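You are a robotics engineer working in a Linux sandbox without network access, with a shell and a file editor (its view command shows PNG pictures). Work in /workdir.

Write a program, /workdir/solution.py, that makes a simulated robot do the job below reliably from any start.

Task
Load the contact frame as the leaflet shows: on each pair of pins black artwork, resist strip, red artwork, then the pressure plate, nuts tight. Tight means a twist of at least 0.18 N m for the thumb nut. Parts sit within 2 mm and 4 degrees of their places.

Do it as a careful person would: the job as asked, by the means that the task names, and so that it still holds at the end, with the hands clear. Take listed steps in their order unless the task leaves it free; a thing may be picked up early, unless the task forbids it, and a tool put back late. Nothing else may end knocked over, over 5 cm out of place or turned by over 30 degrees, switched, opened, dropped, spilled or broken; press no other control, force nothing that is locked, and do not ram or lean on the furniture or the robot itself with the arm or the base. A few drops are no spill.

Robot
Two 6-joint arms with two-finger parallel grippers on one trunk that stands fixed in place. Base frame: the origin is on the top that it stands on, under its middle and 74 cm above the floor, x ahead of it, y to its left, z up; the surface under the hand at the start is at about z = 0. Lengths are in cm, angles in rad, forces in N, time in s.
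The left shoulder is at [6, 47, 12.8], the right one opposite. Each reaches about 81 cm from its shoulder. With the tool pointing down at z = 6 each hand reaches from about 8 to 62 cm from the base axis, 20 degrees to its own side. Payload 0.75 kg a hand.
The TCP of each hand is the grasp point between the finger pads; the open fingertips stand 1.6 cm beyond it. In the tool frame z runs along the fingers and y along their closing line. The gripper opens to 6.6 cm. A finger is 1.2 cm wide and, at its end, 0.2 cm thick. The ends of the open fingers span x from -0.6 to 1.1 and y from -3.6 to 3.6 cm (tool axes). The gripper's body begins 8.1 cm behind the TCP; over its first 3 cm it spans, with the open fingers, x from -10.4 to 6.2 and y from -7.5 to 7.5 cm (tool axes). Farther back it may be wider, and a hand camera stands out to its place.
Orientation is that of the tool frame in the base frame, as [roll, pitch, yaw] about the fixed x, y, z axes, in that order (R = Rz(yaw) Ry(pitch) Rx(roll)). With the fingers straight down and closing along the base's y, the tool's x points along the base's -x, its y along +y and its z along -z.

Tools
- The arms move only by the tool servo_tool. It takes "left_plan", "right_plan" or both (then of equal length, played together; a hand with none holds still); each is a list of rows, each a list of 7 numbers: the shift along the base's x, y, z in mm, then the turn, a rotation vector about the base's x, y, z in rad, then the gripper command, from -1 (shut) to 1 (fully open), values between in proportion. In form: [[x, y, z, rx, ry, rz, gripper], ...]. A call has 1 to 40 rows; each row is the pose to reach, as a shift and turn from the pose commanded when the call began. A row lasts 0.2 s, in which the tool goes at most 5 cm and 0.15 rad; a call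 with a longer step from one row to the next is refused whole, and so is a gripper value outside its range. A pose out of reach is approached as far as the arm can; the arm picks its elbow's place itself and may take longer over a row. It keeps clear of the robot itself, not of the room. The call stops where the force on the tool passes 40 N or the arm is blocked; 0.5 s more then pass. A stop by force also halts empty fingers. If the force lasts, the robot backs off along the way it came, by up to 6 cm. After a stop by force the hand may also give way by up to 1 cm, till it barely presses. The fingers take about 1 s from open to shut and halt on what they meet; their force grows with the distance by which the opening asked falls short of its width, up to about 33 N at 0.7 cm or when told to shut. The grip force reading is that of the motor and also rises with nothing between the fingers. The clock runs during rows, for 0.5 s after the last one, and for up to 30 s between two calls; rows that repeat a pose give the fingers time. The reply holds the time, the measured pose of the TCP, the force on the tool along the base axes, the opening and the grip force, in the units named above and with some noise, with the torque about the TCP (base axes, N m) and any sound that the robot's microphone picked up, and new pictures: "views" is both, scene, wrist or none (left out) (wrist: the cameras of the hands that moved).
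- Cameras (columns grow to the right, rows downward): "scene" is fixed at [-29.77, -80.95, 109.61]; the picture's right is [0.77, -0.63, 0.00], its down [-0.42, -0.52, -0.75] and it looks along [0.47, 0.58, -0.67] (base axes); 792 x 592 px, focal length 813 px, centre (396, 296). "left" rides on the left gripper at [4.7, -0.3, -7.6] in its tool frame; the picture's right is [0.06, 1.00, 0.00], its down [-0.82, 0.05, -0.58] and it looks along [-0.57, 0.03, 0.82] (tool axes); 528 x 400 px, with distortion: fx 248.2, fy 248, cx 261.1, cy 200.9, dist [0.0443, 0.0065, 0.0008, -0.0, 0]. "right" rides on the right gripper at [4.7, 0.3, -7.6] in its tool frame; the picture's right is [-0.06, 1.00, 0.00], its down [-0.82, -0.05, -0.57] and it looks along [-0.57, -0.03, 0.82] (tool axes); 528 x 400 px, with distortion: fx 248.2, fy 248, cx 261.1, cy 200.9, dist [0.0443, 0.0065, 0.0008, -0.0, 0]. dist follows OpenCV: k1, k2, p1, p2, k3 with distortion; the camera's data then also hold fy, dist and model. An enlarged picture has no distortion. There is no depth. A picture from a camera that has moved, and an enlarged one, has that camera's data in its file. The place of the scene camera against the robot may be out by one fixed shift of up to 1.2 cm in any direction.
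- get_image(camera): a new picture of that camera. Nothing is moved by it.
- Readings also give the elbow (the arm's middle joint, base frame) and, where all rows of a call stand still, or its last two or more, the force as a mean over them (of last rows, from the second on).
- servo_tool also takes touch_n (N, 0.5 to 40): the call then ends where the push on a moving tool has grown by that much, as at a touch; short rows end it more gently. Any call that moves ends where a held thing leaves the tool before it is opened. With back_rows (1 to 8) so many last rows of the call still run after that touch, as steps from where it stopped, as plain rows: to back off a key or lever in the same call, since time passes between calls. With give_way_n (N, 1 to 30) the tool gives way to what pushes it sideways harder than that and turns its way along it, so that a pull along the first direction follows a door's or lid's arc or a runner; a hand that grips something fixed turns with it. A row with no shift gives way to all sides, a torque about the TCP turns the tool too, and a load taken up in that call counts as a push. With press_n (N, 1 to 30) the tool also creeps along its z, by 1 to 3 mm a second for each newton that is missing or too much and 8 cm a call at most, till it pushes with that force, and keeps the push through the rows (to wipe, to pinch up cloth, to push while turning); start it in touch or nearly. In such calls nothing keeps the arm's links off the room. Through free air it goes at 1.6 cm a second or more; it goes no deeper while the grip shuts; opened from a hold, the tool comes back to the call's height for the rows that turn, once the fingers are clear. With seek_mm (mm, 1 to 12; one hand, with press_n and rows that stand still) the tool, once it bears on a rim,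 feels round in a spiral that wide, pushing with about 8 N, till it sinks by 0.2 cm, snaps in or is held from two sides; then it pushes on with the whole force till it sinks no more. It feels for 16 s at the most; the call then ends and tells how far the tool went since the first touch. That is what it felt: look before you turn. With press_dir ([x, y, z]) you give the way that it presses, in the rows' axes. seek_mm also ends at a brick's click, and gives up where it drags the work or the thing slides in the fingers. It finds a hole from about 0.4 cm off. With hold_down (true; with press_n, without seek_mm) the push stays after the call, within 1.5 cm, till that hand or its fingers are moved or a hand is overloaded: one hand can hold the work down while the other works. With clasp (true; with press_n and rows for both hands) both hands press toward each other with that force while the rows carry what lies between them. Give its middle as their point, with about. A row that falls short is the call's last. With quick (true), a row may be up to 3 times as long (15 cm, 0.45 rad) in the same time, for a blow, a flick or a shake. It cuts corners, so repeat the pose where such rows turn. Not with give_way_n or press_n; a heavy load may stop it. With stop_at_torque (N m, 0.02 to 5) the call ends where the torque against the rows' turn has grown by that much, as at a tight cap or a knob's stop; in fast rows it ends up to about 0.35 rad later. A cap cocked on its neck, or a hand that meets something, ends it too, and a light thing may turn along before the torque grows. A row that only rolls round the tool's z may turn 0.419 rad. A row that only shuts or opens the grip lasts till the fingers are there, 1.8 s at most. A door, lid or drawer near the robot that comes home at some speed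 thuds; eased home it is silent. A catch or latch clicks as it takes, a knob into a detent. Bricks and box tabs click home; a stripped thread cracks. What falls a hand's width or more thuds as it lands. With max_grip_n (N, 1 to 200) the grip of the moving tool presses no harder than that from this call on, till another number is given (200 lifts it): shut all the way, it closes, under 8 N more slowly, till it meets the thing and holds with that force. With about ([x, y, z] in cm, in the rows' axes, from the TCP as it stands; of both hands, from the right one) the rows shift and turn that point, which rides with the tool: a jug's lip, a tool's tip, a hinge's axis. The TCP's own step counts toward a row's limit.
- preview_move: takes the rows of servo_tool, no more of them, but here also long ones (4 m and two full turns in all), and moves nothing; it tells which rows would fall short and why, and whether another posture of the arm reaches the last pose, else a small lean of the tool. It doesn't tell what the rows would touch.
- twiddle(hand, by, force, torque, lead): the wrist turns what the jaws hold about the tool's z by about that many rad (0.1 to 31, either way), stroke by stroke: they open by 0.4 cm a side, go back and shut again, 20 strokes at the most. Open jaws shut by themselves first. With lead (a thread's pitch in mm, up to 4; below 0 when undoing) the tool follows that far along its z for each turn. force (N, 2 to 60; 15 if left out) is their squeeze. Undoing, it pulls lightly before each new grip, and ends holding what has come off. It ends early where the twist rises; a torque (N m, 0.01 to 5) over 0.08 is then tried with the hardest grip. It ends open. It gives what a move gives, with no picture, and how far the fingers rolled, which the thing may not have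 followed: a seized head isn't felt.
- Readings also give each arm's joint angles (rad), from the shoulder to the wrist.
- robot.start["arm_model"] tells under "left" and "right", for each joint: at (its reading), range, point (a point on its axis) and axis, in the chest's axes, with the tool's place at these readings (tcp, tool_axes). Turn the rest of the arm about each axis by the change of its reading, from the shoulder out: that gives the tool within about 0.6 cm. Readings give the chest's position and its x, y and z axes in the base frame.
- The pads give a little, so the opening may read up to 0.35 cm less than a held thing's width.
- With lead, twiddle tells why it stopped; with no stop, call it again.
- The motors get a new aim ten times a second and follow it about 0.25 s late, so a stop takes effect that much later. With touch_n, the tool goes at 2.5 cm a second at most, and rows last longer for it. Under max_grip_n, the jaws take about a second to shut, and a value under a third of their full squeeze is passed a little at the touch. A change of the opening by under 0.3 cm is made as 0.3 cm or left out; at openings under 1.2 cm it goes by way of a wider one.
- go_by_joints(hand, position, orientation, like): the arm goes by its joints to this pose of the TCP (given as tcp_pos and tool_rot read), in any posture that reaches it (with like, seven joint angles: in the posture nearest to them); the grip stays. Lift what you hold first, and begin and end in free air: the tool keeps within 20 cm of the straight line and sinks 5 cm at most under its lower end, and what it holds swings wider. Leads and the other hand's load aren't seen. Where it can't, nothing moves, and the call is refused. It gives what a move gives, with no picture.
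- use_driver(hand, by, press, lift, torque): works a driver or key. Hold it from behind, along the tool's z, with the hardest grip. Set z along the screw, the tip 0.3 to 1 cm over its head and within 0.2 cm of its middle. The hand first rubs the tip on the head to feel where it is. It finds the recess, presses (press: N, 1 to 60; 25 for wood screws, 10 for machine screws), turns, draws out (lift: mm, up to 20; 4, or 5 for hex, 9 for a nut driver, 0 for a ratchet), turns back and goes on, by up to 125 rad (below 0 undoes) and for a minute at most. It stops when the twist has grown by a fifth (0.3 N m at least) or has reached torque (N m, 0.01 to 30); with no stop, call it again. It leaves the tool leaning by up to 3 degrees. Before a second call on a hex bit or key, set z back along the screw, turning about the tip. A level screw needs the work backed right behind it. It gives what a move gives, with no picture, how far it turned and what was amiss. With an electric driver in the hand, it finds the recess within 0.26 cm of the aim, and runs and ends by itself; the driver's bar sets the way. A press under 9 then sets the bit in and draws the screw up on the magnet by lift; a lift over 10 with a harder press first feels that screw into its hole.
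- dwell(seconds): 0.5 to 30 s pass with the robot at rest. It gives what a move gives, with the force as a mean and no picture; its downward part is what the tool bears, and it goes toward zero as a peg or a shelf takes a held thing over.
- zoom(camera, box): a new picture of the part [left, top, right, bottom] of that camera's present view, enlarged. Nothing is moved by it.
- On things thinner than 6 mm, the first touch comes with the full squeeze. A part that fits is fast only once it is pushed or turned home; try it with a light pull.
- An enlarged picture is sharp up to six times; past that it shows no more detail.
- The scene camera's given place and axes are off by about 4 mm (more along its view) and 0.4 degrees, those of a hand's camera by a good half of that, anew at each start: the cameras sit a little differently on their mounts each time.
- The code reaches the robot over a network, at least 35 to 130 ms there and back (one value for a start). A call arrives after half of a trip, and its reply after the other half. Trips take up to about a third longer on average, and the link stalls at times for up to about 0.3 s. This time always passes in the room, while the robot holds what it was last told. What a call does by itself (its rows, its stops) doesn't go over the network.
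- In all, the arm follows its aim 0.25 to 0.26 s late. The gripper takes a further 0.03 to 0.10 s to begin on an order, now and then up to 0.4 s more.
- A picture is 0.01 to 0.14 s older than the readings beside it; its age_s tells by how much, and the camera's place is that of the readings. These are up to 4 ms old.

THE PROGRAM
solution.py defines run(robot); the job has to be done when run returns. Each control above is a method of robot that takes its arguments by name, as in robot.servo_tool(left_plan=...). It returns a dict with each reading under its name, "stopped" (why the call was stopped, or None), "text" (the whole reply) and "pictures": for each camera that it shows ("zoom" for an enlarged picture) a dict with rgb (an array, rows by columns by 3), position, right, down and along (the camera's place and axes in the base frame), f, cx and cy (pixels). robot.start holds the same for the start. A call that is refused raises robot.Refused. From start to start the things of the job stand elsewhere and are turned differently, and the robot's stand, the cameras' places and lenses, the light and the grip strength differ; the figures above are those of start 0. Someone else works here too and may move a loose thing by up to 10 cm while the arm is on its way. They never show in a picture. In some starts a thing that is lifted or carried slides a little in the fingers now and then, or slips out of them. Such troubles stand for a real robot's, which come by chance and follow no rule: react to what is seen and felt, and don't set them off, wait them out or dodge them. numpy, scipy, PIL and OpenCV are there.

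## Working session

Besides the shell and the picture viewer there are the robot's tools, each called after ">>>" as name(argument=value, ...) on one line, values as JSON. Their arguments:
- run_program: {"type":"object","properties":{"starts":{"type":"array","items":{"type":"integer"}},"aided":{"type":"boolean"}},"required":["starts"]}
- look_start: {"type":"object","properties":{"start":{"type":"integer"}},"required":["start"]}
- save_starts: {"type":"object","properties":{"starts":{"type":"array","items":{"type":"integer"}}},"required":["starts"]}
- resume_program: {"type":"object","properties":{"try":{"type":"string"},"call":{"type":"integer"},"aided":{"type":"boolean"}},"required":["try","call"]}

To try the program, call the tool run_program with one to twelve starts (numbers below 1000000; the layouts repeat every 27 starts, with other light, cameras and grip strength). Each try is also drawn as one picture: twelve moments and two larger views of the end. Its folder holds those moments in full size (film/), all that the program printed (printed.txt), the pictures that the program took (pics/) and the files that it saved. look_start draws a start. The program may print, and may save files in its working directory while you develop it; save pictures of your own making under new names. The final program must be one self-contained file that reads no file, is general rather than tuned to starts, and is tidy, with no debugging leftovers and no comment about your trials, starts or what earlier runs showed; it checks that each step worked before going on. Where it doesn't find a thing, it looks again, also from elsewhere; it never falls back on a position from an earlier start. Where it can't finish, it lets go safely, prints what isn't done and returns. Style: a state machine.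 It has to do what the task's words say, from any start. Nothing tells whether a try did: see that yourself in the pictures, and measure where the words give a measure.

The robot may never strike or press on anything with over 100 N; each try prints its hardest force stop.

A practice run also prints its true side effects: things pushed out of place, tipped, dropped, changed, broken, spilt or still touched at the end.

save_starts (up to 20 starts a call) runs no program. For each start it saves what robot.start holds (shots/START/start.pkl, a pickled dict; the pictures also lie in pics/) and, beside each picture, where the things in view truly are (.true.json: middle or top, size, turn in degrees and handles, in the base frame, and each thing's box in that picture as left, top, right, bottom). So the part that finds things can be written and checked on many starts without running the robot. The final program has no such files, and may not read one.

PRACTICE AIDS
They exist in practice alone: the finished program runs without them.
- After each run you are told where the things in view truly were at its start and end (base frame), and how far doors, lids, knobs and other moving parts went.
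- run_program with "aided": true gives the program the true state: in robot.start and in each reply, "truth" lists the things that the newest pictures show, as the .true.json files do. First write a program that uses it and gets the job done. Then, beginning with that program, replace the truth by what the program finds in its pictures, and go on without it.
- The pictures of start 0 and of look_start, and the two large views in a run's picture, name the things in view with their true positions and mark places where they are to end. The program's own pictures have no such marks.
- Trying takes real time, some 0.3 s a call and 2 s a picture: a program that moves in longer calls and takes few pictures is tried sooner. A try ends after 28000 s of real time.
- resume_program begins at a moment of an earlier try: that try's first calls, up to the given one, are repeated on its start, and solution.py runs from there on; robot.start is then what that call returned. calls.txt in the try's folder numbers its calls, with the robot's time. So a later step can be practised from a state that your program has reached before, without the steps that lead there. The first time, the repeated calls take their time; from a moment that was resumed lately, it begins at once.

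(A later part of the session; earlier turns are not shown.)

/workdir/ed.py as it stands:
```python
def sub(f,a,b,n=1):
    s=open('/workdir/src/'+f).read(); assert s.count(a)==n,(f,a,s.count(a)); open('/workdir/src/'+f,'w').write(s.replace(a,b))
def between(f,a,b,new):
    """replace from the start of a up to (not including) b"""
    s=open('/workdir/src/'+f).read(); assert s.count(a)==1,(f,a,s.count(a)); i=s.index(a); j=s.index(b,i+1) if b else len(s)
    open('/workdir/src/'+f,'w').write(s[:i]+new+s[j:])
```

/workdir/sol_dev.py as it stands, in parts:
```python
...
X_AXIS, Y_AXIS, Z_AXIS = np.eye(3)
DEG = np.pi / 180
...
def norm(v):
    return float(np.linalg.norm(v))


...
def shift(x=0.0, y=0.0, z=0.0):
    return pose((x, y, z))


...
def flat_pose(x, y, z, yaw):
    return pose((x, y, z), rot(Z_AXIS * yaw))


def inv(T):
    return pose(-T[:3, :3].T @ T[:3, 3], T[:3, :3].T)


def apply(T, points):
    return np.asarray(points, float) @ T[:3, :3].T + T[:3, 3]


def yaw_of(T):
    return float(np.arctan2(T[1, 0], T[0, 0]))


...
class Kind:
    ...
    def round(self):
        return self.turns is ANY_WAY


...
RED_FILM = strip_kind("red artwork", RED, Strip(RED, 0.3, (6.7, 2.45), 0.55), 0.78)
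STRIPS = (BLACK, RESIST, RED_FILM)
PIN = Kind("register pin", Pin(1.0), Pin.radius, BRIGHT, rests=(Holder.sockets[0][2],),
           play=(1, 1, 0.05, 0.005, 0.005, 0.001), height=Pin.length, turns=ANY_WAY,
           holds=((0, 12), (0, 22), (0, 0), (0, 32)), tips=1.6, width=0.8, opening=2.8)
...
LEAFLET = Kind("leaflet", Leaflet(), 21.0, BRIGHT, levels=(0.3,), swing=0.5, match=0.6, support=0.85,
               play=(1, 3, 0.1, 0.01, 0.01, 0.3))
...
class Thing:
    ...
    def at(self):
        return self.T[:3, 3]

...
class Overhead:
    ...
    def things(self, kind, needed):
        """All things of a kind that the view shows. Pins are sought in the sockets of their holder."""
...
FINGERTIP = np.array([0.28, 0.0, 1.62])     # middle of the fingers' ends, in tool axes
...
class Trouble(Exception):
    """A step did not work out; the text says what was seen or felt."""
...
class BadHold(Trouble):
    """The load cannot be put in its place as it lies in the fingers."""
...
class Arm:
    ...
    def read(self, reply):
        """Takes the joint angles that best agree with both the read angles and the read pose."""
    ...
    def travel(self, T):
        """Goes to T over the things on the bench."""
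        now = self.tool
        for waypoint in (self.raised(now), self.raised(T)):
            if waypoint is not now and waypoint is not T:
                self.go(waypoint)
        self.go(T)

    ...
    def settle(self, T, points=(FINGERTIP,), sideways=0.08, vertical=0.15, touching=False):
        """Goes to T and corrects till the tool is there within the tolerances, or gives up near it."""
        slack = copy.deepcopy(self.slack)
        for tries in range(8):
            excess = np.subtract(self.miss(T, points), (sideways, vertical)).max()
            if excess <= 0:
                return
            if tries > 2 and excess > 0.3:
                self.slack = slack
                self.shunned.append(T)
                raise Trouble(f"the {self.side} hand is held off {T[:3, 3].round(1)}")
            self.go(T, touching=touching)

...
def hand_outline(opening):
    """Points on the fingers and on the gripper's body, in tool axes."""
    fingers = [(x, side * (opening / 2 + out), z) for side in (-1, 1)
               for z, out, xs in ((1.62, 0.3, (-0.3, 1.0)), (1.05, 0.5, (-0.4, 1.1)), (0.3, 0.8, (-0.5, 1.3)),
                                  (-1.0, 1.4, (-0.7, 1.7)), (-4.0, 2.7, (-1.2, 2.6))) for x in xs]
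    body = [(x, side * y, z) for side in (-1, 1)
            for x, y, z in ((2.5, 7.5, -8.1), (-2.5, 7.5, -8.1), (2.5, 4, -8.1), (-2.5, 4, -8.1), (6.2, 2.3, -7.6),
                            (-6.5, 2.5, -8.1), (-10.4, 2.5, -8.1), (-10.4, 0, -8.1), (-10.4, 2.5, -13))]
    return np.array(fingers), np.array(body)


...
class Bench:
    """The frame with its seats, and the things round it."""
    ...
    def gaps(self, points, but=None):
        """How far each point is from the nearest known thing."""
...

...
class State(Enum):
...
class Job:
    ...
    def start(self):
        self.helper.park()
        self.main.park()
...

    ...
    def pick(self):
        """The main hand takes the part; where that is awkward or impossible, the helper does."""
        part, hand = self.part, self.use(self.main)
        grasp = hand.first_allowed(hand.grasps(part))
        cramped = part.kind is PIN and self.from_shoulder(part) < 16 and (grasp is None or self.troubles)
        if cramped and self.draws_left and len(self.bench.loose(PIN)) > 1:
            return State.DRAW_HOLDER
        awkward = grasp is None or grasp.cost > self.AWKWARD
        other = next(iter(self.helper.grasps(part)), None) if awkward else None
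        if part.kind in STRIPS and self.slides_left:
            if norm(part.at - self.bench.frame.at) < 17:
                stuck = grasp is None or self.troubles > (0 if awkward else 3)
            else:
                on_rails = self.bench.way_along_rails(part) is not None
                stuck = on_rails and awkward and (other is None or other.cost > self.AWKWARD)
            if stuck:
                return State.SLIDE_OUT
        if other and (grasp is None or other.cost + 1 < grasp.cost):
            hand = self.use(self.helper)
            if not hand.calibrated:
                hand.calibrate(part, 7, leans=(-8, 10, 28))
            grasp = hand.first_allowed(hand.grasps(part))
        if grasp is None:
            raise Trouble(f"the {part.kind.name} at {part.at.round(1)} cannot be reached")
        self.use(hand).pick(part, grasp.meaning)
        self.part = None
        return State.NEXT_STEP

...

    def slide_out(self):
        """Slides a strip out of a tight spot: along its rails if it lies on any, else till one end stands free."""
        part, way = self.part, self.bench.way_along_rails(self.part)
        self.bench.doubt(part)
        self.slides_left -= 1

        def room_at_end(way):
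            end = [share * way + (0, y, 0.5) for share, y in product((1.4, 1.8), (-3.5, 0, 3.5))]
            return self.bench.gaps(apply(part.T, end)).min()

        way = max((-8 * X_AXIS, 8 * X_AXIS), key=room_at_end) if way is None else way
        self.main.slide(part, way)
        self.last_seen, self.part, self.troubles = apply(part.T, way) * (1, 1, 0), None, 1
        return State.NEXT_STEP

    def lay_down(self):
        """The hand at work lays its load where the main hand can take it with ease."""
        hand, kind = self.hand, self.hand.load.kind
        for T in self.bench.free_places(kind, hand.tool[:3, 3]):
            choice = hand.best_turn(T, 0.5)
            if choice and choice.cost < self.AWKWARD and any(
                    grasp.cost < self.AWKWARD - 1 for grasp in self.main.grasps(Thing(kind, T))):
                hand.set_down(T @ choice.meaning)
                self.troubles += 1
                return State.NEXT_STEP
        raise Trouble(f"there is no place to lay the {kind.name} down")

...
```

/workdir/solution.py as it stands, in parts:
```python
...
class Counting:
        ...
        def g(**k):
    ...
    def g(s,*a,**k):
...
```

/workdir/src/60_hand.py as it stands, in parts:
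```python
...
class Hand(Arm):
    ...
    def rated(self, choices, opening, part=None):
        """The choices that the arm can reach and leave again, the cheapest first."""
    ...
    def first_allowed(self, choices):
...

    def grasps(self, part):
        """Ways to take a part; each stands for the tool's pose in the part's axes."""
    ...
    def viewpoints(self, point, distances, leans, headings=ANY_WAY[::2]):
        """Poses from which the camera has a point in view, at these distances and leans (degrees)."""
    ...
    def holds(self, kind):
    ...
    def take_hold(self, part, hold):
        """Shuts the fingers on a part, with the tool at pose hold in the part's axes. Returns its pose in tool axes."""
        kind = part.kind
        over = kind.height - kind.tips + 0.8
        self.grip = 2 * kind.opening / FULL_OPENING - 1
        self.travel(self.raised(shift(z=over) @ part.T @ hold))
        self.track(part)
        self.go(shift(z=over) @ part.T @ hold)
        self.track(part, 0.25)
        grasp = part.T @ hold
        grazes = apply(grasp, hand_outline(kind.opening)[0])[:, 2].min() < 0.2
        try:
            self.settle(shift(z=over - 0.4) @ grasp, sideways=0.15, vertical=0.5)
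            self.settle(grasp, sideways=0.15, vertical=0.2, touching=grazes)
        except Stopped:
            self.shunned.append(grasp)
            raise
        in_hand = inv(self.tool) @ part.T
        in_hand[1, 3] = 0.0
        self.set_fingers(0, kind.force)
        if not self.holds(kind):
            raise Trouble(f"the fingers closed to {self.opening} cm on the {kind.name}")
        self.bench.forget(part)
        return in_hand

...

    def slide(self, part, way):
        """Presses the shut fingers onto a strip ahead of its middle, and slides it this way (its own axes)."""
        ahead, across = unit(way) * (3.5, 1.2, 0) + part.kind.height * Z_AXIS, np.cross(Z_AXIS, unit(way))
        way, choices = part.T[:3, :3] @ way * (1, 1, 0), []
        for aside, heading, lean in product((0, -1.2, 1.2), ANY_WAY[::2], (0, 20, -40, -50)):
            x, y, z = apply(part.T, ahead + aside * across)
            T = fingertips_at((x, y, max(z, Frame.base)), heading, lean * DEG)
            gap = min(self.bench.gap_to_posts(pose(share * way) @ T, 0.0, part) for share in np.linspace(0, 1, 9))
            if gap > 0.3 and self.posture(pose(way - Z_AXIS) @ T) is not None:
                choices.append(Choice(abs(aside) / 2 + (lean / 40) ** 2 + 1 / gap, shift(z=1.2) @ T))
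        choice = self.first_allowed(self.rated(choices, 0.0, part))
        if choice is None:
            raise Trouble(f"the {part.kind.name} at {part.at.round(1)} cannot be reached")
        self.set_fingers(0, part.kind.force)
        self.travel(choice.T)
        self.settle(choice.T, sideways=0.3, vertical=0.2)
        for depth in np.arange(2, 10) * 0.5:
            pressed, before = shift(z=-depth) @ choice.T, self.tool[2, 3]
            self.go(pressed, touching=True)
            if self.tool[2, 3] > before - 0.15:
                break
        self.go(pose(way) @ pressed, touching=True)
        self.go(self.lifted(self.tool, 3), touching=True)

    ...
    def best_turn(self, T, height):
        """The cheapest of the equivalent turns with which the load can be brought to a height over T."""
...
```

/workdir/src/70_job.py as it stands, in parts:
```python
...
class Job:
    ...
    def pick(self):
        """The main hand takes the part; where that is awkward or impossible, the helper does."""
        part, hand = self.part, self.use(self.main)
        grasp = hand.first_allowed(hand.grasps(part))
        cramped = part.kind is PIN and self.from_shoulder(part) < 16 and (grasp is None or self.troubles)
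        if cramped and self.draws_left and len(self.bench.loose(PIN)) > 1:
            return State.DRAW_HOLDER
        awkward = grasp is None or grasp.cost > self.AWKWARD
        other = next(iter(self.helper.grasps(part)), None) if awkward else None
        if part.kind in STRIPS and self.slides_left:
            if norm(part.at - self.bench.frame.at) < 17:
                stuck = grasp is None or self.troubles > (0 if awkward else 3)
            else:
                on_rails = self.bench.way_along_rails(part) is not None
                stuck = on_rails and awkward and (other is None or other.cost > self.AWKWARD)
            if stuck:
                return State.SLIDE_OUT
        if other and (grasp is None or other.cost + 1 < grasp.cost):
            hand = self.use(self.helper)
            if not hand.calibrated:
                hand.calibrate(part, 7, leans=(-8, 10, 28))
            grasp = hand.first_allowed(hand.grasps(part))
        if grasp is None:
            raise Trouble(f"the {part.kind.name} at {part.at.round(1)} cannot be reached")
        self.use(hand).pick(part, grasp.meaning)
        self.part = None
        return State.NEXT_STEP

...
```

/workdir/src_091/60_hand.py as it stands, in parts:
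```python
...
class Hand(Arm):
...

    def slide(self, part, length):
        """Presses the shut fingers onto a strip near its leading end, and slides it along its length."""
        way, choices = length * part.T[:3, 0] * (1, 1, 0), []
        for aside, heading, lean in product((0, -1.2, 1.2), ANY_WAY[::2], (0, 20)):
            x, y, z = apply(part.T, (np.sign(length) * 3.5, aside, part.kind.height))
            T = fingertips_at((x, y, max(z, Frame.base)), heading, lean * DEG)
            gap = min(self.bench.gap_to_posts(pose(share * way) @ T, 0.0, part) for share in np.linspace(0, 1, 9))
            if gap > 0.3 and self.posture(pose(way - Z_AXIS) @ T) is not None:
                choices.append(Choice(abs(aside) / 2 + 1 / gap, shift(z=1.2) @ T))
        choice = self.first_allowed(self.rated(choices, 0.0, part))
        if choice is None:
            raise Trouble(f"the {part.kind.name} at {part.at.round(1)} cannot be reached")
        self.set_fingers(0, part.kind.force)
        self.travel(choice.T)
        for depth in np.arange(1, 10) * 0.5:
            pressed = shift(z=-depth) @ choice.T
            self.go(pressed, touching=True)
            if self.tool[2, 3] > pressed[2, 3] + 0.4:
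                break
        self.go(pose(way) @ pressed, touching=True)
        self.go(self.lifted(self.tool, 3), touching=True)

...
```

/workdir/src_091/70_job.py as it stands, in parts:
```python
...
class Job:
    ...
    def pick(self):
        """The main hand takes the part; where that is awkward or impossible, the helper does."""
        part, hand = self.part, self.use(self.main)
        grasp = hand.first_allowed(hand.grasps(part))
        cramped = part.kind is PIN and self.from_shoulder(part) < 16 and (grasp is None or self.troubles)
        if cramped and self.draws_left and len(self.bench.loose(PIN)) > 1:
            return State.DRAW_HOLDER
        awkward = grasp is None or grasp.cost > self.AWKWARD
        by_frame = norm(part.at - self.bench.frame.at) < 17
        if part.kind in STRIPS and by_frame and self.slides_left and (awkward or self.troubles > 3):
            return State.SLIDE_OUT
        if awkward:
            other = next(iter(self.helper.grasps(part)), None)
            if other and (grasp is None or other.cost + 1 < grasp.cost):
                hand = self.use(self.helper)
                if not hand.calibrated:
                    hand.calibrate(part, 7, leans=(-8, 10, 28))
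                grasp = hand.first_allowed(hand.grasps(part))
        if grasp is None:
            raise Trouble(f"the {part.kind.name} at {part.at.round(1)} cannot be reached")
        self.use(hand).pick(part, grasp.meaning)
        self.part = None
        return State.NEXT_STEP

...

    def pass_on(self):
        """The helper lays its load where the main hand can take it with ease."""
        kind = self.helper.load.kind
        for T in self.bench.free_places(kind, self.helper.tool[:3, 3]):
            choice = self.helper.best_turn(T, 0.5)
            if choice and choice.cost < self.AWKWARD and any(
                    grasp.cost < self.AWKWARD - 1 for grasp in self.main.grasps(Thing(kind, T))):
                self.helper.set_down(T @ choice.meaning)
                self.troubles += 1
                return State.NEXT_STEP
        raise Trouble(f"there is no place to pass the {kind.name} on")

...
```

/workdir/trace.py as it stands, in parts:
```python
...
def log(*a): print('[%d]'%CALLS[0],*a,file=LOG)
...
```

>>> resume_program(try="093_start211", call=390, aided=true)

```text
start 211: the program ran to its end; ended at 4299 s after 1882 calls; force stops 0; side effects: none; picture: runs/100_start211/film.png
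truly, at the start (base frame, cm): bottom artwork middle [32.8, 41.6, 1.6], turned 13.0 degrees; resist strip middle [48.4, 45.1, 1.5], turned 13.0 degrees; top artwork middle [40.6, 43.4, 1.6], turned 13.0 degrees; bottom artwork middle [47.9, -6.1, 1.6], turned 16.0 degrees; resist strip middle [40.3, -8.3, 1.5], turned 16.0 degrees; top artwork middle [55.6, -3.9, 1.6], turned 16.0 degrees; pressure plate middle [47.3, 22.0, 1.7], turned -85.0 degrees; thumb nut middle [21.7, -11.6, 0.8], turned 108.0 degrees; thumb nut middle [16.5, 23.8, 0.8], turned 128.0 degrees; leaflet middle [59.9, -51.0, 13.3], turned -90.0 degrees; spacer sleeve middle [42.5, -33.0, 1.6], turned 90.0 degrees; spacer sleeve middle [36.5, -33.0, 1.6], turned 90.0 degrees; spacer sleeve middle [30.5, -33.0, 1.6], turned 90.0 degrees; bellows cup middle [42.5, -27.5, 2.0], turned -90.0 degrees; bellows cup middle [36.5, -27.5, 2.0], turned -90.0 degrees; spacer sleeve middle [24.5, -33.0, 1.6], turned 90.0 degrees
truly, at the end (base frame, cm): resist strip middle [31.0, 23.9, 2.8], turned 90.0 degrees; top artwork middle [40.6, 43.4, 1.6], turned 13.0 degrees; resist strip middle [31.0, 14.0, 2.8], turned -90.0 degrees; top artwork middle [55.9, -4.0, 1.6], turned 15.0 degrees; pressure plate middle [47.3, 22.0, 1.7], turned -85.0 degrees; thumb nut middle [21.7, -11.6, 0.8], turned 108.0 degrees; thumb nut middle [16.5, 23.8, 0.8], turned 128.0 degrees; artwork rest middle [40.6, 43.4, 0.7], turned -77.0 degrees; spacer sleeve middle [30.5, -33.0, 1.6], turned 90.0 degrees; spacer sleeve middle [36.5, -33.0, 1.6], turned 90.0 degrees; spacer sleeve middle [24.5, -33.0, 1.6], turned 90.0 degrees; spacer sleeve middle [42.5, -33.0, 1.6], turned 90.0 degrees; bellows cup middle [30.5, -27.5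, 2.0], turned -90.0 degrees; bellows cup middle [36.5, -27.5, 2.0], turned -90.0 degrees; bellows cup middle [42.5, -27.5, 2.0], turned -90.0 degrees; peg board middle [33.5, -27.5, 1.1], turned -90.0 degrees
PICK: the right hand is held off [ 57.5 -10.8   1.9]
PICK: the left hand is held off [54.   1.3  1.9]
PICK: the right hand is held off [ 57.5 -10.8   1.9]
PICK: the left hand is held off [54.   1.2  3. ]
PICK: the left hand is held off [54.   1.3  1.9]
PICK: the right hand is held off [ 57.5 -10.8   1.9]
PICK: the right hand is held off [ 57.5 -10.8   1.8]
PICK: the left hand is held off [54.   1.3  1.9]
PICK: the left hand is held off [54.   1.3  1.9]
PICK: the right hand is held off [ 57.5 -10.8   1.9]
[True, True, True, True, True, True, True, True, False]
```

```bash
cd /workdir && grep -v preview runs/100_start211/log.txt | grep -A24 -m1 "PICK" | cut -c1-200; grep -c SLIDE_OUT runs/100_start211/log.txt
```

```text
[84] PICK t=554 left ('red artwork', (0, -5.0, 2.9)) red artwork(55.6,-4.7,1.40|-75)
[85]    first_allowed left n2 k0 cost6.4 tips[54.3  0.3  0.7] head100 lean30
[85] SLIDE_OUT t=554 left ('red artwork', (0, -5.0, 2.9)) red artwork(55.6,-4.7,1.40|-75)
[86]    first_allowed left n12 k0 cost1.9 tips[54.4 -5.   2.9] head-30 lean-50
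[87]    set_fingers (0, 15.0) -> 4.62 tips[17.29 -0.97 21.46]
[87]    RISE [-0.04 -0.16  0.14] sides [ 0.98  0.94 -0.72  1.19 -1.13  0.31] fric [ 2.5 19.4  8.2  3.6  4.8  3. ]
[88]       slide go [54.43 -5.04  9.  ] [54.47 -4.92  8.65] open 0.0
[89]       slide go [54.43 -5.04  2.9 ] [54.35 -5.08  2.94] open 0.0
[89]    settle miss 0.09 0.04
[90]       slide go [54.43 -5.04  1.9 ] [54.46 -5.16  2.28] open 0.0
[91]       slide go [54.43 -5.04  1.4 ] [54.51 -5.27  2.3 ] open 0.0
[92]       slide go [50.07 -6.17  1.4 ] [50.14 -6.26  1.74] open 0.0
[93]       slide go [50.14 -6.26  4.74] [50.41 -6.53  5.16] open 0.0
[93] FIND_PART t=568 left ('red artwork', (0, -5.0, 2.9)) 
[94]    first_allowed left n2 k0 cost2.7 tips[43.8  6.  17.2] head-60 lean-25
[98]    things red artwork(55.9,-4.7,1.40|-75)
[99]    first_allowed left n7 k0 cost1.5 tips[31.3  0.4 21.3] head90 lean30
[103]    first_allowed left n18 k0 cost0.5 tips[47.5 18.8 22.1] head-180 lean15
[108]    first_allowed left n36 k0 cost0.2 tips[30.2 18.3 22.1] head-120 lean15
[112]    first_allowed left n7 k0 cost1.4 tips[17.3 -0.7 21.3] head60 lean30
[116]    first_allowed left n22 k0 cost0.1 tips[13.5 17.8 22.1] head-60 lean15
[120]    things red artwork(55.6,-4.8,1.40|-75)
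[121]    first_allowed left n31 k0 cost0.3 tips[47.3 42.  22.1] head-90 lean15
[124]    things red artwork(40.4,42.7,1.40|-77)
[124] PICK t=635 left ('red artwork', (0, -5.0, 2.9)) red artwork(55.9,-4.7,1.40|-75)
3
```

```bash
cd /workdir && grep -v preview runs/087_start159/log.txt | grep -A14 "SLIDE_OUT" | cut -c1-170 | head -24; sed -i 's/(0, 20, -40, -50)):/(0, 20, 40)):/' src/60_hand.py; cat > x_far2.py <<'E'
def so(s,f=Job.slide_out):
    f(s); return State.LEAVE
Job.slide_out=so
E
./mk.sh devlib.py trace.py x_resume.py x_far.py x_far2.py
```

```text
[380] SLIDE_OUT t=520 left ('black artwork', (0, -5.0, 2.4)) black artwork(31.9,17.8,2.18|5)
[381]    first_allowed left n27 k0 cost1.3 tips[28.3 18.3  4. ] head-90 lean0
[382]    set_fingers (0, 15.0) -> 0.0 tips[37.98 25.32  5.99]
[394] FIND_PART t=536 left ('black artwork', (0, -5.0, 2.4)) 
[395]    first_allowed left n30 k0 cost0.2 tips[24.  16.6 21.7] head0 lean15
[400]    first_allowed left n17 k0 cost0.2 tips[23.6 17.2 21.7] head-120 lean15
[404]    first_allowed left n5 k0 cost0.5 tips[24.4 17.  21.7] head90 lean15
[407]    things black artwork(34.0,47.2,1.40|83)
[408]    first_allowed left n36 k0 cost0.2 tips[31.8 20.3 21.7] head-120 lean15
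[412]    first_allowed left n22 k0 cost0.1 tips[14.9 19.7 21.7] head-30 lean15
[415]    things black artwork(41.6,-3.4,1.40|-89)
[416]    first_allowed left n8 k0 cost1.5 tips[32.6  1.7 21. ] head90 lean30
[419]    things black artwork(41.6,-3.4,1.40|-89)
[420]    things black artwork(34.1,46.8,1.40|83) black artwork(41.6,-3.3,1.40|-88) black artwork(31.8,17.9,2.33|6)
[420] PICK t=589 left ('black artwork', (0, -5.0, 2.4)) black artwork(31.8,17.9,2.33|6)
[420] SLIDE_OUT t=589 left ('black artwork', (0, -5.0, 2.4)) black artwork(31.8,17.9,2.33|6)
[421]    first_allowed left n31 k0 cost1.3 tips[28.1 18.4  4.1] head-60 lean0
[422]    set_fingers (0, 15.0) -> 4.68 tips[32.75  1.64 21.17]
[433] FIND_PART t=610 left ('black artwork', (0, -5.0, 2.4)) 
[434]    first_allowed left n30 k0 cost0.2 tips[23.9 16.6 21.7] head0 lean15
[439]    first_allowed left n17 k0 cost0.2 tips[23.5 17.3 21.7] head-120 lean15
[443]    first_allowed left n5 k0 cost0.5 tips[24.3 17.1 21.7] head90 lean15
[446]    things black artwork(34.0,47.2,1.40|83)
[447]    first_allowed left n36 k0 cost0.2 tips[31.8 20.3 21.7] head-120 lean15
2247 solution.py
```

>>> resume_program(try="093_start211", call=390, aided=true)

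```text
start 211: the program ran to its end; ended at 593 s after 98 calls; force stops 0; side effects: none; picture: runs/101_start211/film.png
truly, at the start (base frame, cm): bottom artwork middle [32.8, 41.6, 1.6], turned 13.0 degrees; resist strip middle [48.4, 45.1, 1.5], turned 13.0 degrees; top artwork middle [40.6, 43.4, 1.6], turned 13.0 degrees; bottom artwork middle [47.9, -6.1, 1.6], turned 16.0 degrees; resist strip middle [40.3, -8.3, 1.5], turned 16.0 degrees; top artwork middle [55.6, -3.9, 1.6], turned 16.0 degrees; pressure plate middle [47.3, 22.0, 1.7], turned -85.0 degrees; thumb nut middle [21.7, -11.6, 0.8], turned 108.0 degrees; thumb nut middle [16.5, 23.8, 0.8], turned 128.0 degrees; leaflet middle [59.9, -51.0, 13.3], turned -90.0 degrees; spacer sleeve middle [42.5, -33.0, 1.6], turned 90.0 degrees; spacer sleeve middle [36.5, -33.0, 1.6], turned 90.0 degrees; spacer sleeve middle [30.5, -33.0, 1.6], turned 90.0 degrees; bellows cup middle [42.5, -27.5, 2.0], turned -90.0 degrees; bellows cup middle [36.5, -27.5, 2.0], turned -90.0 degrees; spacer sleeve middle [24.5, -33.0, 1.6], turned 90.0 degrees
truly, at the end (base frame, cm): register pin middle [25.4, 14.0, 2.9], turned 42.0 degrees; register pin middle [36.6, 14.0, 2.9], turned 78.0 degrees; register pin middle [25.4, 24.0, 2.9], turned 79.0 degrees; bottom artwork middle [31.0, 23.9, 2.6], turned -90.0 degrees; resist strip middle [31.0, 23.9, 2.8], turned 90.0 degrees; top artwork middle [40.6, 43.4, 1.6], turned 13.0 degrees; bottom artwork middle [31.0, 14.0, 2.6], turned -90.0 degrees; resist strip middle [31.0, 14.0, 2.8], turned -90.0 degrees; top artwork middle [54.2, -4.5, 1.6], turned 16.0 degrees; pressure plate middle [47.3, 22.0, 1.7], turned -85.0 degrees; thumb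 nut middle [21.7, -11.6, 0.8], turned 108.0 degrees; thumb nut middle [16.5, 23.8, 0.8], turned 128.0 degrees; artwork rest middle [40.6, 43.4, 0.7], turned -77.0 degrees; spacer sleeve middle [30.5, -33.0, 1.6], turned 90.0 degrees; spacer sleeve middle [36.5, -33.0, 1.6], turned 90.0 degrees; spacer sleeve middle [24.5, -33.0, 1.6], turned 90.0 degrees
[True, True, True, True, True, True, True, True, False]
```

```bash
cd /workdir && for f in $(grep -l SLIDE_OUT runs/0[78]*/log.txt); do echo $f; grep -v preview $f | grep -A40 "SLIDE_OUT" | grep "SLIDE_OUT\|PICK\|TROUBLE" | cut -c1-150 | head -7; done
```

```text
runs/070_start82/log.txt
[206] SLIDE_OUT t=808 left ('red artwork', (0, -5.0, 2.9)) red artwork(32.3,18.8,1.40|-1)
[234] PICK t=863 left ('red artwork', (0, -5.0, 2.9)) red artwork(25.0,18.5,-2.52|0)
[234] SLIDE_OUT t=863 left ('red artwork', (0, -5.0, 2.9)) red artwork(25.0,18.5,-2.52|0)
[238] TROUBLE the left hand stopped: stopped in row 4 (left hand): the force on the tool passed its limit at 40 N (the readings are from after the sto
[246] PICK t=882 left ('red artwork', (0, -5.0, 2.9)) red artwork(26.1,18.3,0.89|1)
[246] SLIDE_OUT t=882 left ('red artwork', (0, -5.0, 2.9)) red artwork(26.1,18.3,0.89|1)
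[262] PICK t=907 left ('red artwork', (0, -5.0, 2.9)) red artwork(22.3,18.2,1.40|0)
runs/071_start77/log.txt
[85] SLIDE_OUT t=481 left ('resist strip', (0, -5.0, 2.6999999999999997)) resist strip(29.8,4.5,0.00|-2)
[102] PICK t=500 left ('resist strip', (0, -5.0, 2.6999999999999997)) resist strip(22.2,4.6,0.00|-2)
runs/072_start83/log.txt
[83] SLIDE_OUT t=436 left ('black artwork', (0, -5.0, 2.4)) black artwork(29.3,17.6,0.00|1)
[97] PICK t=450 left ('black artwork', (0, -5.0, 2.4)) black artwork(22.1,17.2,1.40|-0)
runs/073_start80/log.txt
[143] SLIDE_OUT t=674 left ('resist strip', (0, 5.0, 2.6999999999999997)) resist strip(32.1,25.4,2.64|3)
[161] PICK t=696 left ('resist strip', (0, 5.0, 2.6999999999999997)) resist strip(31.3,25.5,2.33|8)
[161] SLIDE_OUT t=696 left ('resist strip', (0, 5.0, 2.6999999999999997)) resist strip(31.3,25.5,2.33|8)
[175] PICK t=713 left ('resist strip', (0, 5.0, 2.6999999999999997)) resist strip(28.8,25.4,1.40|19)
[175] SLIDE_OUT t=713 left ('resist strip', (0, 5.0, 2.6999999999999997)) resist strip(28.8,25.4,1.40|19)
[187] PICK t=729 left ('resist strip', (0, 5.0, 2.6999999999999997)) resist strip(24.1,25.1,2.51|33)
[199] TROUBLE the left hand stopped: stopped in row 1 (left hand): the force on the tool passed its limit at 40 N (the readings are from after the sto
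runs/074_start82/log.txt
[131] SLIDE_OUT t=674 left ('red artwork', (0, -5.0, 2.9)) red artwork(32.5,19.1,0.89|-0)
[145] PICK t=689 left ('red artwork', (0, -5.0, 2.9)) red artwork(24.5,18.3,1.08|1)
[145] SLIDE_OUT t=689 left ('red artwork', (0, -5.0, 2.9)) red artwork(24.5,18.3,1.08|1)
[168] PICK t=720 left ('red artwork', (0, -5.0, 2.9)) red artwork(21.3,18.2,0.70|0)
runs/076_start80/log.txt
[144] SLIDE_OUT t=668 left ('resist strip', (0, 5.0, 2.6999999999999997)) resist strip(32.1,25.4,2.68|3)
[171] PICK t=709 left ('resist strip', (0, 5.0, 2.6999999999999997)) resist strip(32.1,25.4,2.59|8)
[172] SLIDE_OUT t=709 left ('resist strip', (0, 5.0, 2.6999999999999997)) resist strip(32.1,25.4,2.59|8)
[187] PICK t=730 left ('resist strip', (0, 5.0, 2.6999999999999997)) resist strip(37.6,26.4,2.21|10)
[197] TROUBLE the left hand is held off [40.4 27.3  2.9]
[208] PICK t=756 left ('resist strip', (0, 5.0, 2.6999999999999997)) resist strip(37.6,26.4,2.17|11)
[209] SLIDE_OUT t=756 left ('resist strip', (0, 5.0, 2.6999999999999997)) resist strip(37.6,26.4,2.17|11)
runs/077_start84/log.txt
[114] SLIDE_OUT t=1159 left ('red artwork', (0, 5.0, 2.9)) red artwork(32.6,18.1,0.00|1)
[136] PICK t=1190 left ('red artwork', (0, 5.0, 2.9)) red artwork(24.2,18.6,1.40|2)
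[155] TROUBLE the contact frame is not seen at [31.7 19.   0. ]
runs/078_start84/log.txt
[76] SLIDE_OUT t=1086 left ('red artwork', (0, 5.0, 2.9)) red artwork(34.9,18.9,-3.61|0)
[102] PICK t=1129 left ('red artwork', (0, 5.0, 2.9)) red artwork(24.7,18.5,1.40|0)
runs/079_start89/log.txt
[535] SLIDE_OUT t=608 left ('red artwork', (0, 5.0, 2.9)) red artwork(38.6,30.0,0.58|-79)
[550] PICK t=627 left ('red artwork', (0, 5.0, 2.9)) red artwork(37.3,36.3,0.00|-88)
[592] PICK t=672 left ('pressure plate', (0, 0, 3.1999999999999997)) pressure plate(46.6,18.6,0.00|1)
runs/079_start91/log.txt
[264] SLIDE_OUT t=295 left ('black artwork', (0, -5.0, 2.4)) black artwork(34.8,3.2,0.00|-1)
[273] TROUBLE the left hand cannot reach [46.4  2.8  1.5]
[302] PICK t=361 left ('black artwork', (0, -5.0, 2.4)) black artwork(33.5,2.4,1.40|2)
[312] TROUBLE the left hand is held off [33.4  2.9  2.1]
[331] PICK t=413 left ('black artwork', (0, -5.0, 2.4)) black artwork(34.5,2.9,0.00|1)
[331] SLIDE_OUT t=413 left ('black artwork', (0, -5.0, 2.4)) black artwork(34.5,2.9,0.00|1)
[356] PICK t=463 left ('black artwork', (0, -5.0, 2.4)) black artwork(42.3,3.1,0.00|0)
runs/079_start92/log.txt
[401] SLIDE_OUT t=468 left ('resist strip', (0, 5.0, 2.6999999999999997)) resist strip(36.3,31.0,1.40|-42)
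[416] PICK t=488 left ('resist strip', (0, 5.0, 2.6999999999999997)) resist strip(32.2,35.6,1.40|-23)
[427] TROUBLE the left hand stopped: stopped in row 1 (left hand): the force on the tool passed its limit at 40 N (the readings are from after the sto
[434] PICK t=508 left ('resist strip', (0, 5.0, 2.6999999999999997)) resist strip(32.2,35.5,1.40|-23)
[448] TROUBLE the left hand stopped: stopped in row 1 (left hand): the force on the tool passed its limit at 40 N (the readings are from after the sto
[455] PICK t=531 left ('resist strip', (0, 5.0, 2.6999999999999997)) resist strip(32.2,35.5,1.40|-23)
[472] SLIDE_OUT t=552 left ('resist strip', (0, 5.0, 2.6999999999999997)) resist strip(32.3,35.6,1.40|-23)
runs/083_start136/log.txt
[324] SLIDE_OUT t=392 left ('black artwork', (0, 5.0, 2.4)) black artwork(26.9,31.7,1.40|28)
[339] PICK t=416 left ('black artwork', (0, 5.0, 2.4)) black artwork(20.8,30.6,0.06|39)
[343] SLIDE_OUT t=416 left ('black artwork', (0, 5.0, 2.4)) black artwork(20.8,30.6,0.06|39)
runs/087_start159/log.txt
[380] SLIDE_OUT t=520 left ('black artwork', (0, -5.0, 2.4)) black artwork(31.9,17.8,2.18|5)
[420] PICK t=589 left ('black artwork', (0, -5.0, 2.4)) black artwork(31.8,17.9,2.33|6)
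[420] SLIDE_OUT t=589 left ('black artwork', (0, -5.0, 2.4)) black artwork(31.8,17.9,2.33|6)
[534] SLIDE_OUT t=852 left ('black artwork', (0, -5.0, 2.4)) black artwork(31.7,17.9,2.33|5)
[573] PICK t=931 left ('black artwork', (0, -5.0, 2.4)) black artwork(31.7,17.8,2.21|5)
[573] TROUBLE the black artwork at [31.7 17.8  2.2] cannot be reached
[599] PICK t=991 left ('black artwork', (0, -5.0, 2.4)) black artwork(31.8,17.7,2.11|6)
```

```bash
cd /workdir && cp src_091/50_bench.py src/50_bench.py && cat > /tmp/e.py <<'E'
from ed import *
old=open('src_091/60_hand.py').read()
a=old.index('    def slide(self, part, length):'); b=old.index('        choice = self.first_allowed(self.rated(choices, 0.0, part))')
between('60_hand.py','    def slide(self, part, way):','        choice = self.first_allowed(self.rated(choices, 0.0, part))',old[a:b])
old=open('src_091/70_job.py').read()
a=old.index('    def slide_out(self):'); b=old.index('    def pass_on(self):')
between('70_job.py','    def slide_out(self):','    def lay_down(self):',old[a:b])
a=old.index('        by_frame = norm(part.at'); b=old.index('        if grasp is None:\n            raise Trouble(f"the {part.kind.name} at')
between('70_job.py','        other = next(iter(self.helper.grasps(part)), None) if awkward','        if grasp is None:\n            raise Trouble(f"the {part.kind.name} at',old[a:b])
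sub('70_job.py','''        if part.kind in STRIPS and by_frame and self.slides_left and (awkward or self.troubles > 3):''',
'''        stuck = grasp is None or self.troubles > (0 if awkward else 3)
        if part.kind in STRIPS and by_frame and stuck and self.slides_left:''')
sub('50_bench.py','''                                  (-1.0, 1.4, (-0.7, 1.7)), (-4.0, 2.7, (-1.2, 2.6))) for x in xs]''',
'''                                  (-1.0, 1.4, (-0.7, 1.7)), (-2.5, 2.0, (-1.0, 2.1)), (-4.0, 2.7, (-1.2, 2.6)),
                                  (-5.5, 2.9, (-1.0, 2.2))) for x in xs]''')
E
PYTHONPATH=.:$PYTHONPATH python3 /tmp/e.py; sed -i '/^_slide=Hand.slide/,$d' trace.py; diff -r src_091 src; ./mk.sh devlib.py >/dev/null && cp solution.py sol_dev.py; grep -h "things.*leaflet" runs/093_start*/log.txt | grep -o "leaflet([^)]*)" | head -12; for s in 211 238 265 292 319 346; do grep -m1 "PICK.*red" runs/093_start$s/log.txt | cut -c40-; grep -m1 -o "leaflet([^)]*)" runs/093_start$s/log.txt; done
```

```text
diff -r src_091/40_arm.py src/40_arm.py
19a20,23
> class BadHold(Trouble):
>     """The load cannot be put in its place as it lies in the fingers."""
> 
> 
diff -r src_091/50_bench.py src/50_bench.py
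10c10,11
<                                   (-1.0, 1.4, (-0.7, 1.7)), (-4.0, 2.7, (-1.2, 2.6))) for x in xs]
---
>                                   (-1.0, 1.4, (-0.7, 1.7)), (-2.5, 2.0, (-1.0, 2.1)), (-4.0, 2.7, (-1.2, 2.6)),
>                                   (-5.5, 2.9, (-1.0, 2.2))) for x in xs]
diff -r src_091/60_hand.py src/60_hand.py
245,246c245,247
<         for depth in np.arange(1, 10) * 0.5:
<             pressed = shift(z=-depth) @ choice.T
---
>         self.settle(choice.T, sideways=0.3, vertical=0.2)
>         for depth in np.arange(2, 10) * 0.5:
>             pressed, before = shift(z=-depth) @ choice.T, self.tool[2, 3]
248c249
<             if self.tool[2, 3] > pressed[2, 3] + 0.4:
---
>             if self.tool[2, 3] > before - 0.15:
304c305
<             raise Trouble(f"the {kind.name} cannot be brought to its place as it is held")
---
>             raise BadHold(f"the {kind.name} cannot be brought to its place as it is held")
333c334
<             raise Trouble(f"the {kind.name} does not go into its place")
---
>             raise BadHold(f"the {kind.name} does not go into its place")
diff -r src_091/70_job.py src/70_job.py
16c16
<     PASS_ON = auto()
---
>     LAY_DOWN = auto()
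136c136
<             return State.PLACE if self.hand is self.main else State.PASS_ON
---
>             return State.PLACE if self.hand is self.main else State.LAY_DOWN
163c163,164
<         if part.kind in STRIPS and by_frame and self.slides_left and (awkward or self.troubles > 3):
---
>         stuck = grasp is None or self.troubles > (0 if awkward else 3)
>         if part.kind in STRIPS and by_frame and stuck and self.slides_left:
207,211c208,212
<     def pass_on(self):
<         """The helper lays its load where the main hand can take it with ease."""
<         kind = self.helper.load.kind
<         for T in self.bench.free_places(kind, self.helper.tool[:3, 3]):
<             choice = self.helper.best_turn(T, 0.5)
---
>     def lay_down(self):
>         """The hand at work lays its load where the main hand can take it with ease."""
>         hand, kind = self.hand, self.hand.load.kind
>         for T in self.bench.free_places(kind, hand.tool[:3, 3]):
>             choice = hand.best_turn(T, 0.5)
214c215
<                 self.helper.set_down(T @ choice.meaning)
---
>                 hand.set_down(T @ choice.meaning)
217c218
<         raise Trouble(f"there is no place to pass the {kind.name} on")
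---
>         raise Trouble(f"there is no place to lay the {kind.name} down")
273a275,276
>         if isinstance(trouble, BadHold) and hand.load and hand.load.kind is not PIN:
>             return State.LAY_DOWN
leaflet(55.3,25.2,0.00|1)
leaflet(55.4,26.7,0.00|1)
leaflet(54.5,25.1,0.00|1)
leaflet(56.4,25.6,0.00|1)
leaflet(56.7,26.8,0.00|1)
leaflet(54.6,26.9,0.00|1)
0, -5.0, 2.9)) red artwork(55.2,-4.7,1.40|-75)
leaflet(55.3,25.2,0.00|1)
0, -5.0, 2.9)) red artwork(55.5,-3.1,1.40|-74)
leaflet(55.4,26.7,0.00|1)
0, -5.0, 2.9)) red artwork(54.6,-4.5,1.40|-74)
leaflet(54.5,25.1,0.00|1)
0, -5.0, 2.9)) red artwork(56.9,-3.9,1.40|-74)
leaflet(56.4,25.6,0.00|1)
0, -5.0, 2.9)) red artwork(57.0,-3.1,1.40|-74)
leaflet(56.7,26.8,0.00|1)
0, -5.0, 2.9)) red artwork(54.5,-3.0,1.40|-75)
leaflet(54.6,26.9,0.00|1)
```

```bash
cd /workdir && cat > /tmp/e.py <<'E'
from ed import *
sub('40_arm.py','''        """Goes to T and corrects till the tool is there within the tolerances, or gives up near it."""''',
'''        """Goes to T and corrects till the tool is there within the tolerances, or gives up near it.

        With touching, a finger may meet the bench somewhat before that.
        """''')
sub('40_arm.py','''(sideways, vertical)).max()
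            if excess <= 0:
                return
            if tries > 2 and excess > 0.3:''','''(sideways, vertical))
            if excess.max() <= 0:
                return
            if tries > 2 and np.any(excess > (0.3, 0.8 if touching else 0.3)):''')
sub('60_hand.py','''        if not self.holds(kind):
            raise Trouble(f"the fingers closed''','''        if not self.holds(kind):
            self.shunned.append(grasp)
            raise Trouble(f"the fingers closed''')
E
PYTHONPATH=.:$PYTHONPATH python3 /tmp/e.py; ./mk.sh devlib.py >/dev/null && cp solution.py sol_dev.py; cat > /tmp/t.py <<'E'
from sol_dev import *
st=pickle.load(open('shots/211/start.pkl','rb'))
class R: start=st
for dx,dy in ((0,0),(-1.2,-.7),(1.2,.9),(1.2,-.7),(-1.2,.9)):
  b=Bench(); b.frame.T=flat_pose(31+dx,19+dy,0,0); b.things=[Thing(LEAFLET,flat_pose(55.4+dx,25.9+dy,0,1*DEG))]
  part=Thing(RED_FILM,flat_pose(55.9+dx,-4+dy,1.4,-74*DEG)); b.things.append(part)
  for side in ('left','right'):
    h=Hand(R,side,b); g=h.grasps(part)
    print(dx,dy,side,[('%.1f'%c.cost,apply(c.meaning,FINGERTIP).round(1).tolist(),round(b.gaps(apply(c.T,hand_outline(6.6)[0]),part).min(),2)) for c in g[:3]])
  print('   views',[len(h.viewpoints(part.at+2*Z_AXIS,(16,22,30),(l,))) for l in (-25,-8,10,28,40)])
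E
PYTHONPATH=.:$PYTHONPATH python3 /tmp/t.py;  grep -v preview runs/093_start238/log.txt | awk '/\[420\] PICK/{f=1} f{print; n++} n>16{exit}' | cut -c1-160
```

```text
0 0 left [('7.7', [-5.2, 0.0, -0.7], np.float64(-0.16)), ('9.5', [-5.2, 0.0, -0.7], np.float64(-0.29))]
0 0 right [('5.4', [5.2, 0.0, -0.7], np.float64(12.71)), ('6.1', [5.2, 0.0, -0.7], np.float64(12.75))]
   views [8, 0, 0, 4, 11]
-1.2 -0.7 left [('7.6', [-5.2, 0.0, -0.7], np.float64(-0.16)), ('9.5', [-5.2, 0.0, -0.7], np.float64(-0.29))]
-1.2 -0.7 right [('3.8', [2.0, 0.0, -0.7], np.float64(9.54)), ('3.9', [5.2, 0.0, -0.7], np.float64(12.71)), ('4.7', [2.0, 0.0, -0.7], np.float64(9.28))]
   views [9, 0, 0, 5, 12]
1.2 0.9 left [('7.7', [-5.2, 0.0, -0.7], np.float64(-0.16)), ('9.5', [-5.2, 0.0, -0.7], np.float64(-0.29))]
1.2 0.9 right []
   views [6, 0, 0, 2, 10]
1.2 -0.7 left [('8.1', [-5.2, 0.0, -0.7], np.float64(-0.16)), ('9.5', [-5.2, 0.0, -0.7], np.float64(-0.29))]
1.2 -0.7 right [('8.1', [5.2, 0.0, -0.7], np.float64(12.75))]
   views [8, 0, 0, 2, 11]
-1.2 0.9 left [('7.6', [-5.2, 0.0, -0.7], np.float64(-0.16)), ('9.5', [-5.2, 0.0, -0.7], np.float64(-0.29))]
-1.2 0.9 right [('4.5', [5.2, 0.0, -0.7], np.float64(12.71)), ('5.1', [2.0, 0.0, -0.7], np.float64(9.54)), ('5.3', [5.2, 0.0, -0.7], np.float64(12.75))]
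   views [8, 0, 0, 5, 11]
[420] PICK t=457 left ('red artwork', (0, -5.0, 2.9)) red artwork(55.9,-3.3,1.40|-74)
[421]    first_allowed left n2 k0 cost9.4 tips[54.5  1.7  0.7] head101 lean30
[423]    first_allowed right n4 k0 cost2.4 tips[54.3 -6.1 14.8] head-120 lean28
[426]    fit d081 Strip s0.88 v0.96 d24 [-0. -0.  0.] [-0.13 -0.04 -0.01]
[427]    first_allowed right n3 k0 cost2.9 tips[54.  -4.4  8.9] head-150 lean28
[431]    fit d082 Strip s0.88 v0.81 d18 [ 0.  0. -0.] [0.18 0.03 0.  ]
[432]    first_allowed right n2 k0 cost1.5 tips[54.7 -5.2  8.9] head-120 lean28
[436]    fit d083 Strip s0.90 v0.93 d18 [ 0.03 -0.02  0.05] [-0.43  0.33  0.04]
[437]    first_allowed right n1 k0 cost3.9 tips[53.1 -5.  14.8] head-150 lean28
[441]    fit d084 Strip s0.92 v1.00 d24 [-0.02 -0.02 -0.01] [-1.82 -0.57 -0.06]
[441] RECOVER t=510 right ('red artwork', (0, -5.0, 2.9)) red artwork(55.9,-3.3,1.40|-74)
[441] TROUBLE the red artwork is not seen at [55.9 -3.3  1.4]
[442] FIND_PART t=512 right ('red artwork', (0, -5.0, 2.9)) 
[445]    first_allowed left n2 k0 cost2.8 tips[48.7  8.5 17. ] head-60 lean-25
[448]    things red artwork(55.9,-3.3,1.40|-74)
[449]    first_allowed left n4 k0 cost2.8 tips[35.8  2.4 17. ] head-30 lean-25
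[452]    things red artwork(55.8,-3.3,1.40|-74)
```

```bash
cd /workdir && cat > /tmp/e.py <<'E'
from ed import *
sub('70_job.py','leans=(-8, 10, 28))','leans=(-8, 10, 28, 40))')
E
PYTHONPATH=.:$PYTHONPATH python3 /tmp/e.py; cat >> trace.py <<'E'
_cal=Hand.calibrate
def cal_(s,thing,*a,**k):
    try: return _cal(s,thing,*a,**k)
    finally:
        c=s.calibration; log('CALIBRATED',s.side,len(c.sightings),'gauge',s.bench.frame.at[:2]-(31,19),'%.1f'%(yaw_of(s.bench.frame.T)/DEG),'base',c.values[6:9],c.values[9:12]/DEG,'joints',c.values[:6]/DEG,'mount',c.values[12:15])
Hand.calibrate=cal_
E
cat > x_bad.py <<'E'
# ---- injected bad holds (development only)
_ins=Hand.insert; BAD={'done':set(),'rng':None}
def ins_(s,seat):
    if BAD['rng'] is None: BAD['rng']=np.random.default_rng(int(abs(s.robot.start['left_tcp_pos'][0]*1000+s.robot.start['pictures']['left']['f']*977)))
    if seat.kind is not PIN and id(seat) not in BAD['done']:
        BAD['done'].add(id(seat))
        if BAD['rng'].random()<(0.25 if seat.kind in STRIPS else 0.6):
            c=s.best_turn(s.bench.frame.T@shift(*seat.at),seat.let_go)
            if c:
                s.travel(s.bench.frame.T@shift(*seat.at)@shift(z=seat.entry+0.7)@c.meaning@inv(s.load.T))
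                log('INJECTED BAD HOLD',seat.kind.name); raise BadHold('injected '+seat.kind.name)
    return _ins(s,seat)
Hand.insert=ins_
E
./mk.sh devlib.py trace.py x_bad.py
```

```text
2217 solution.py
```

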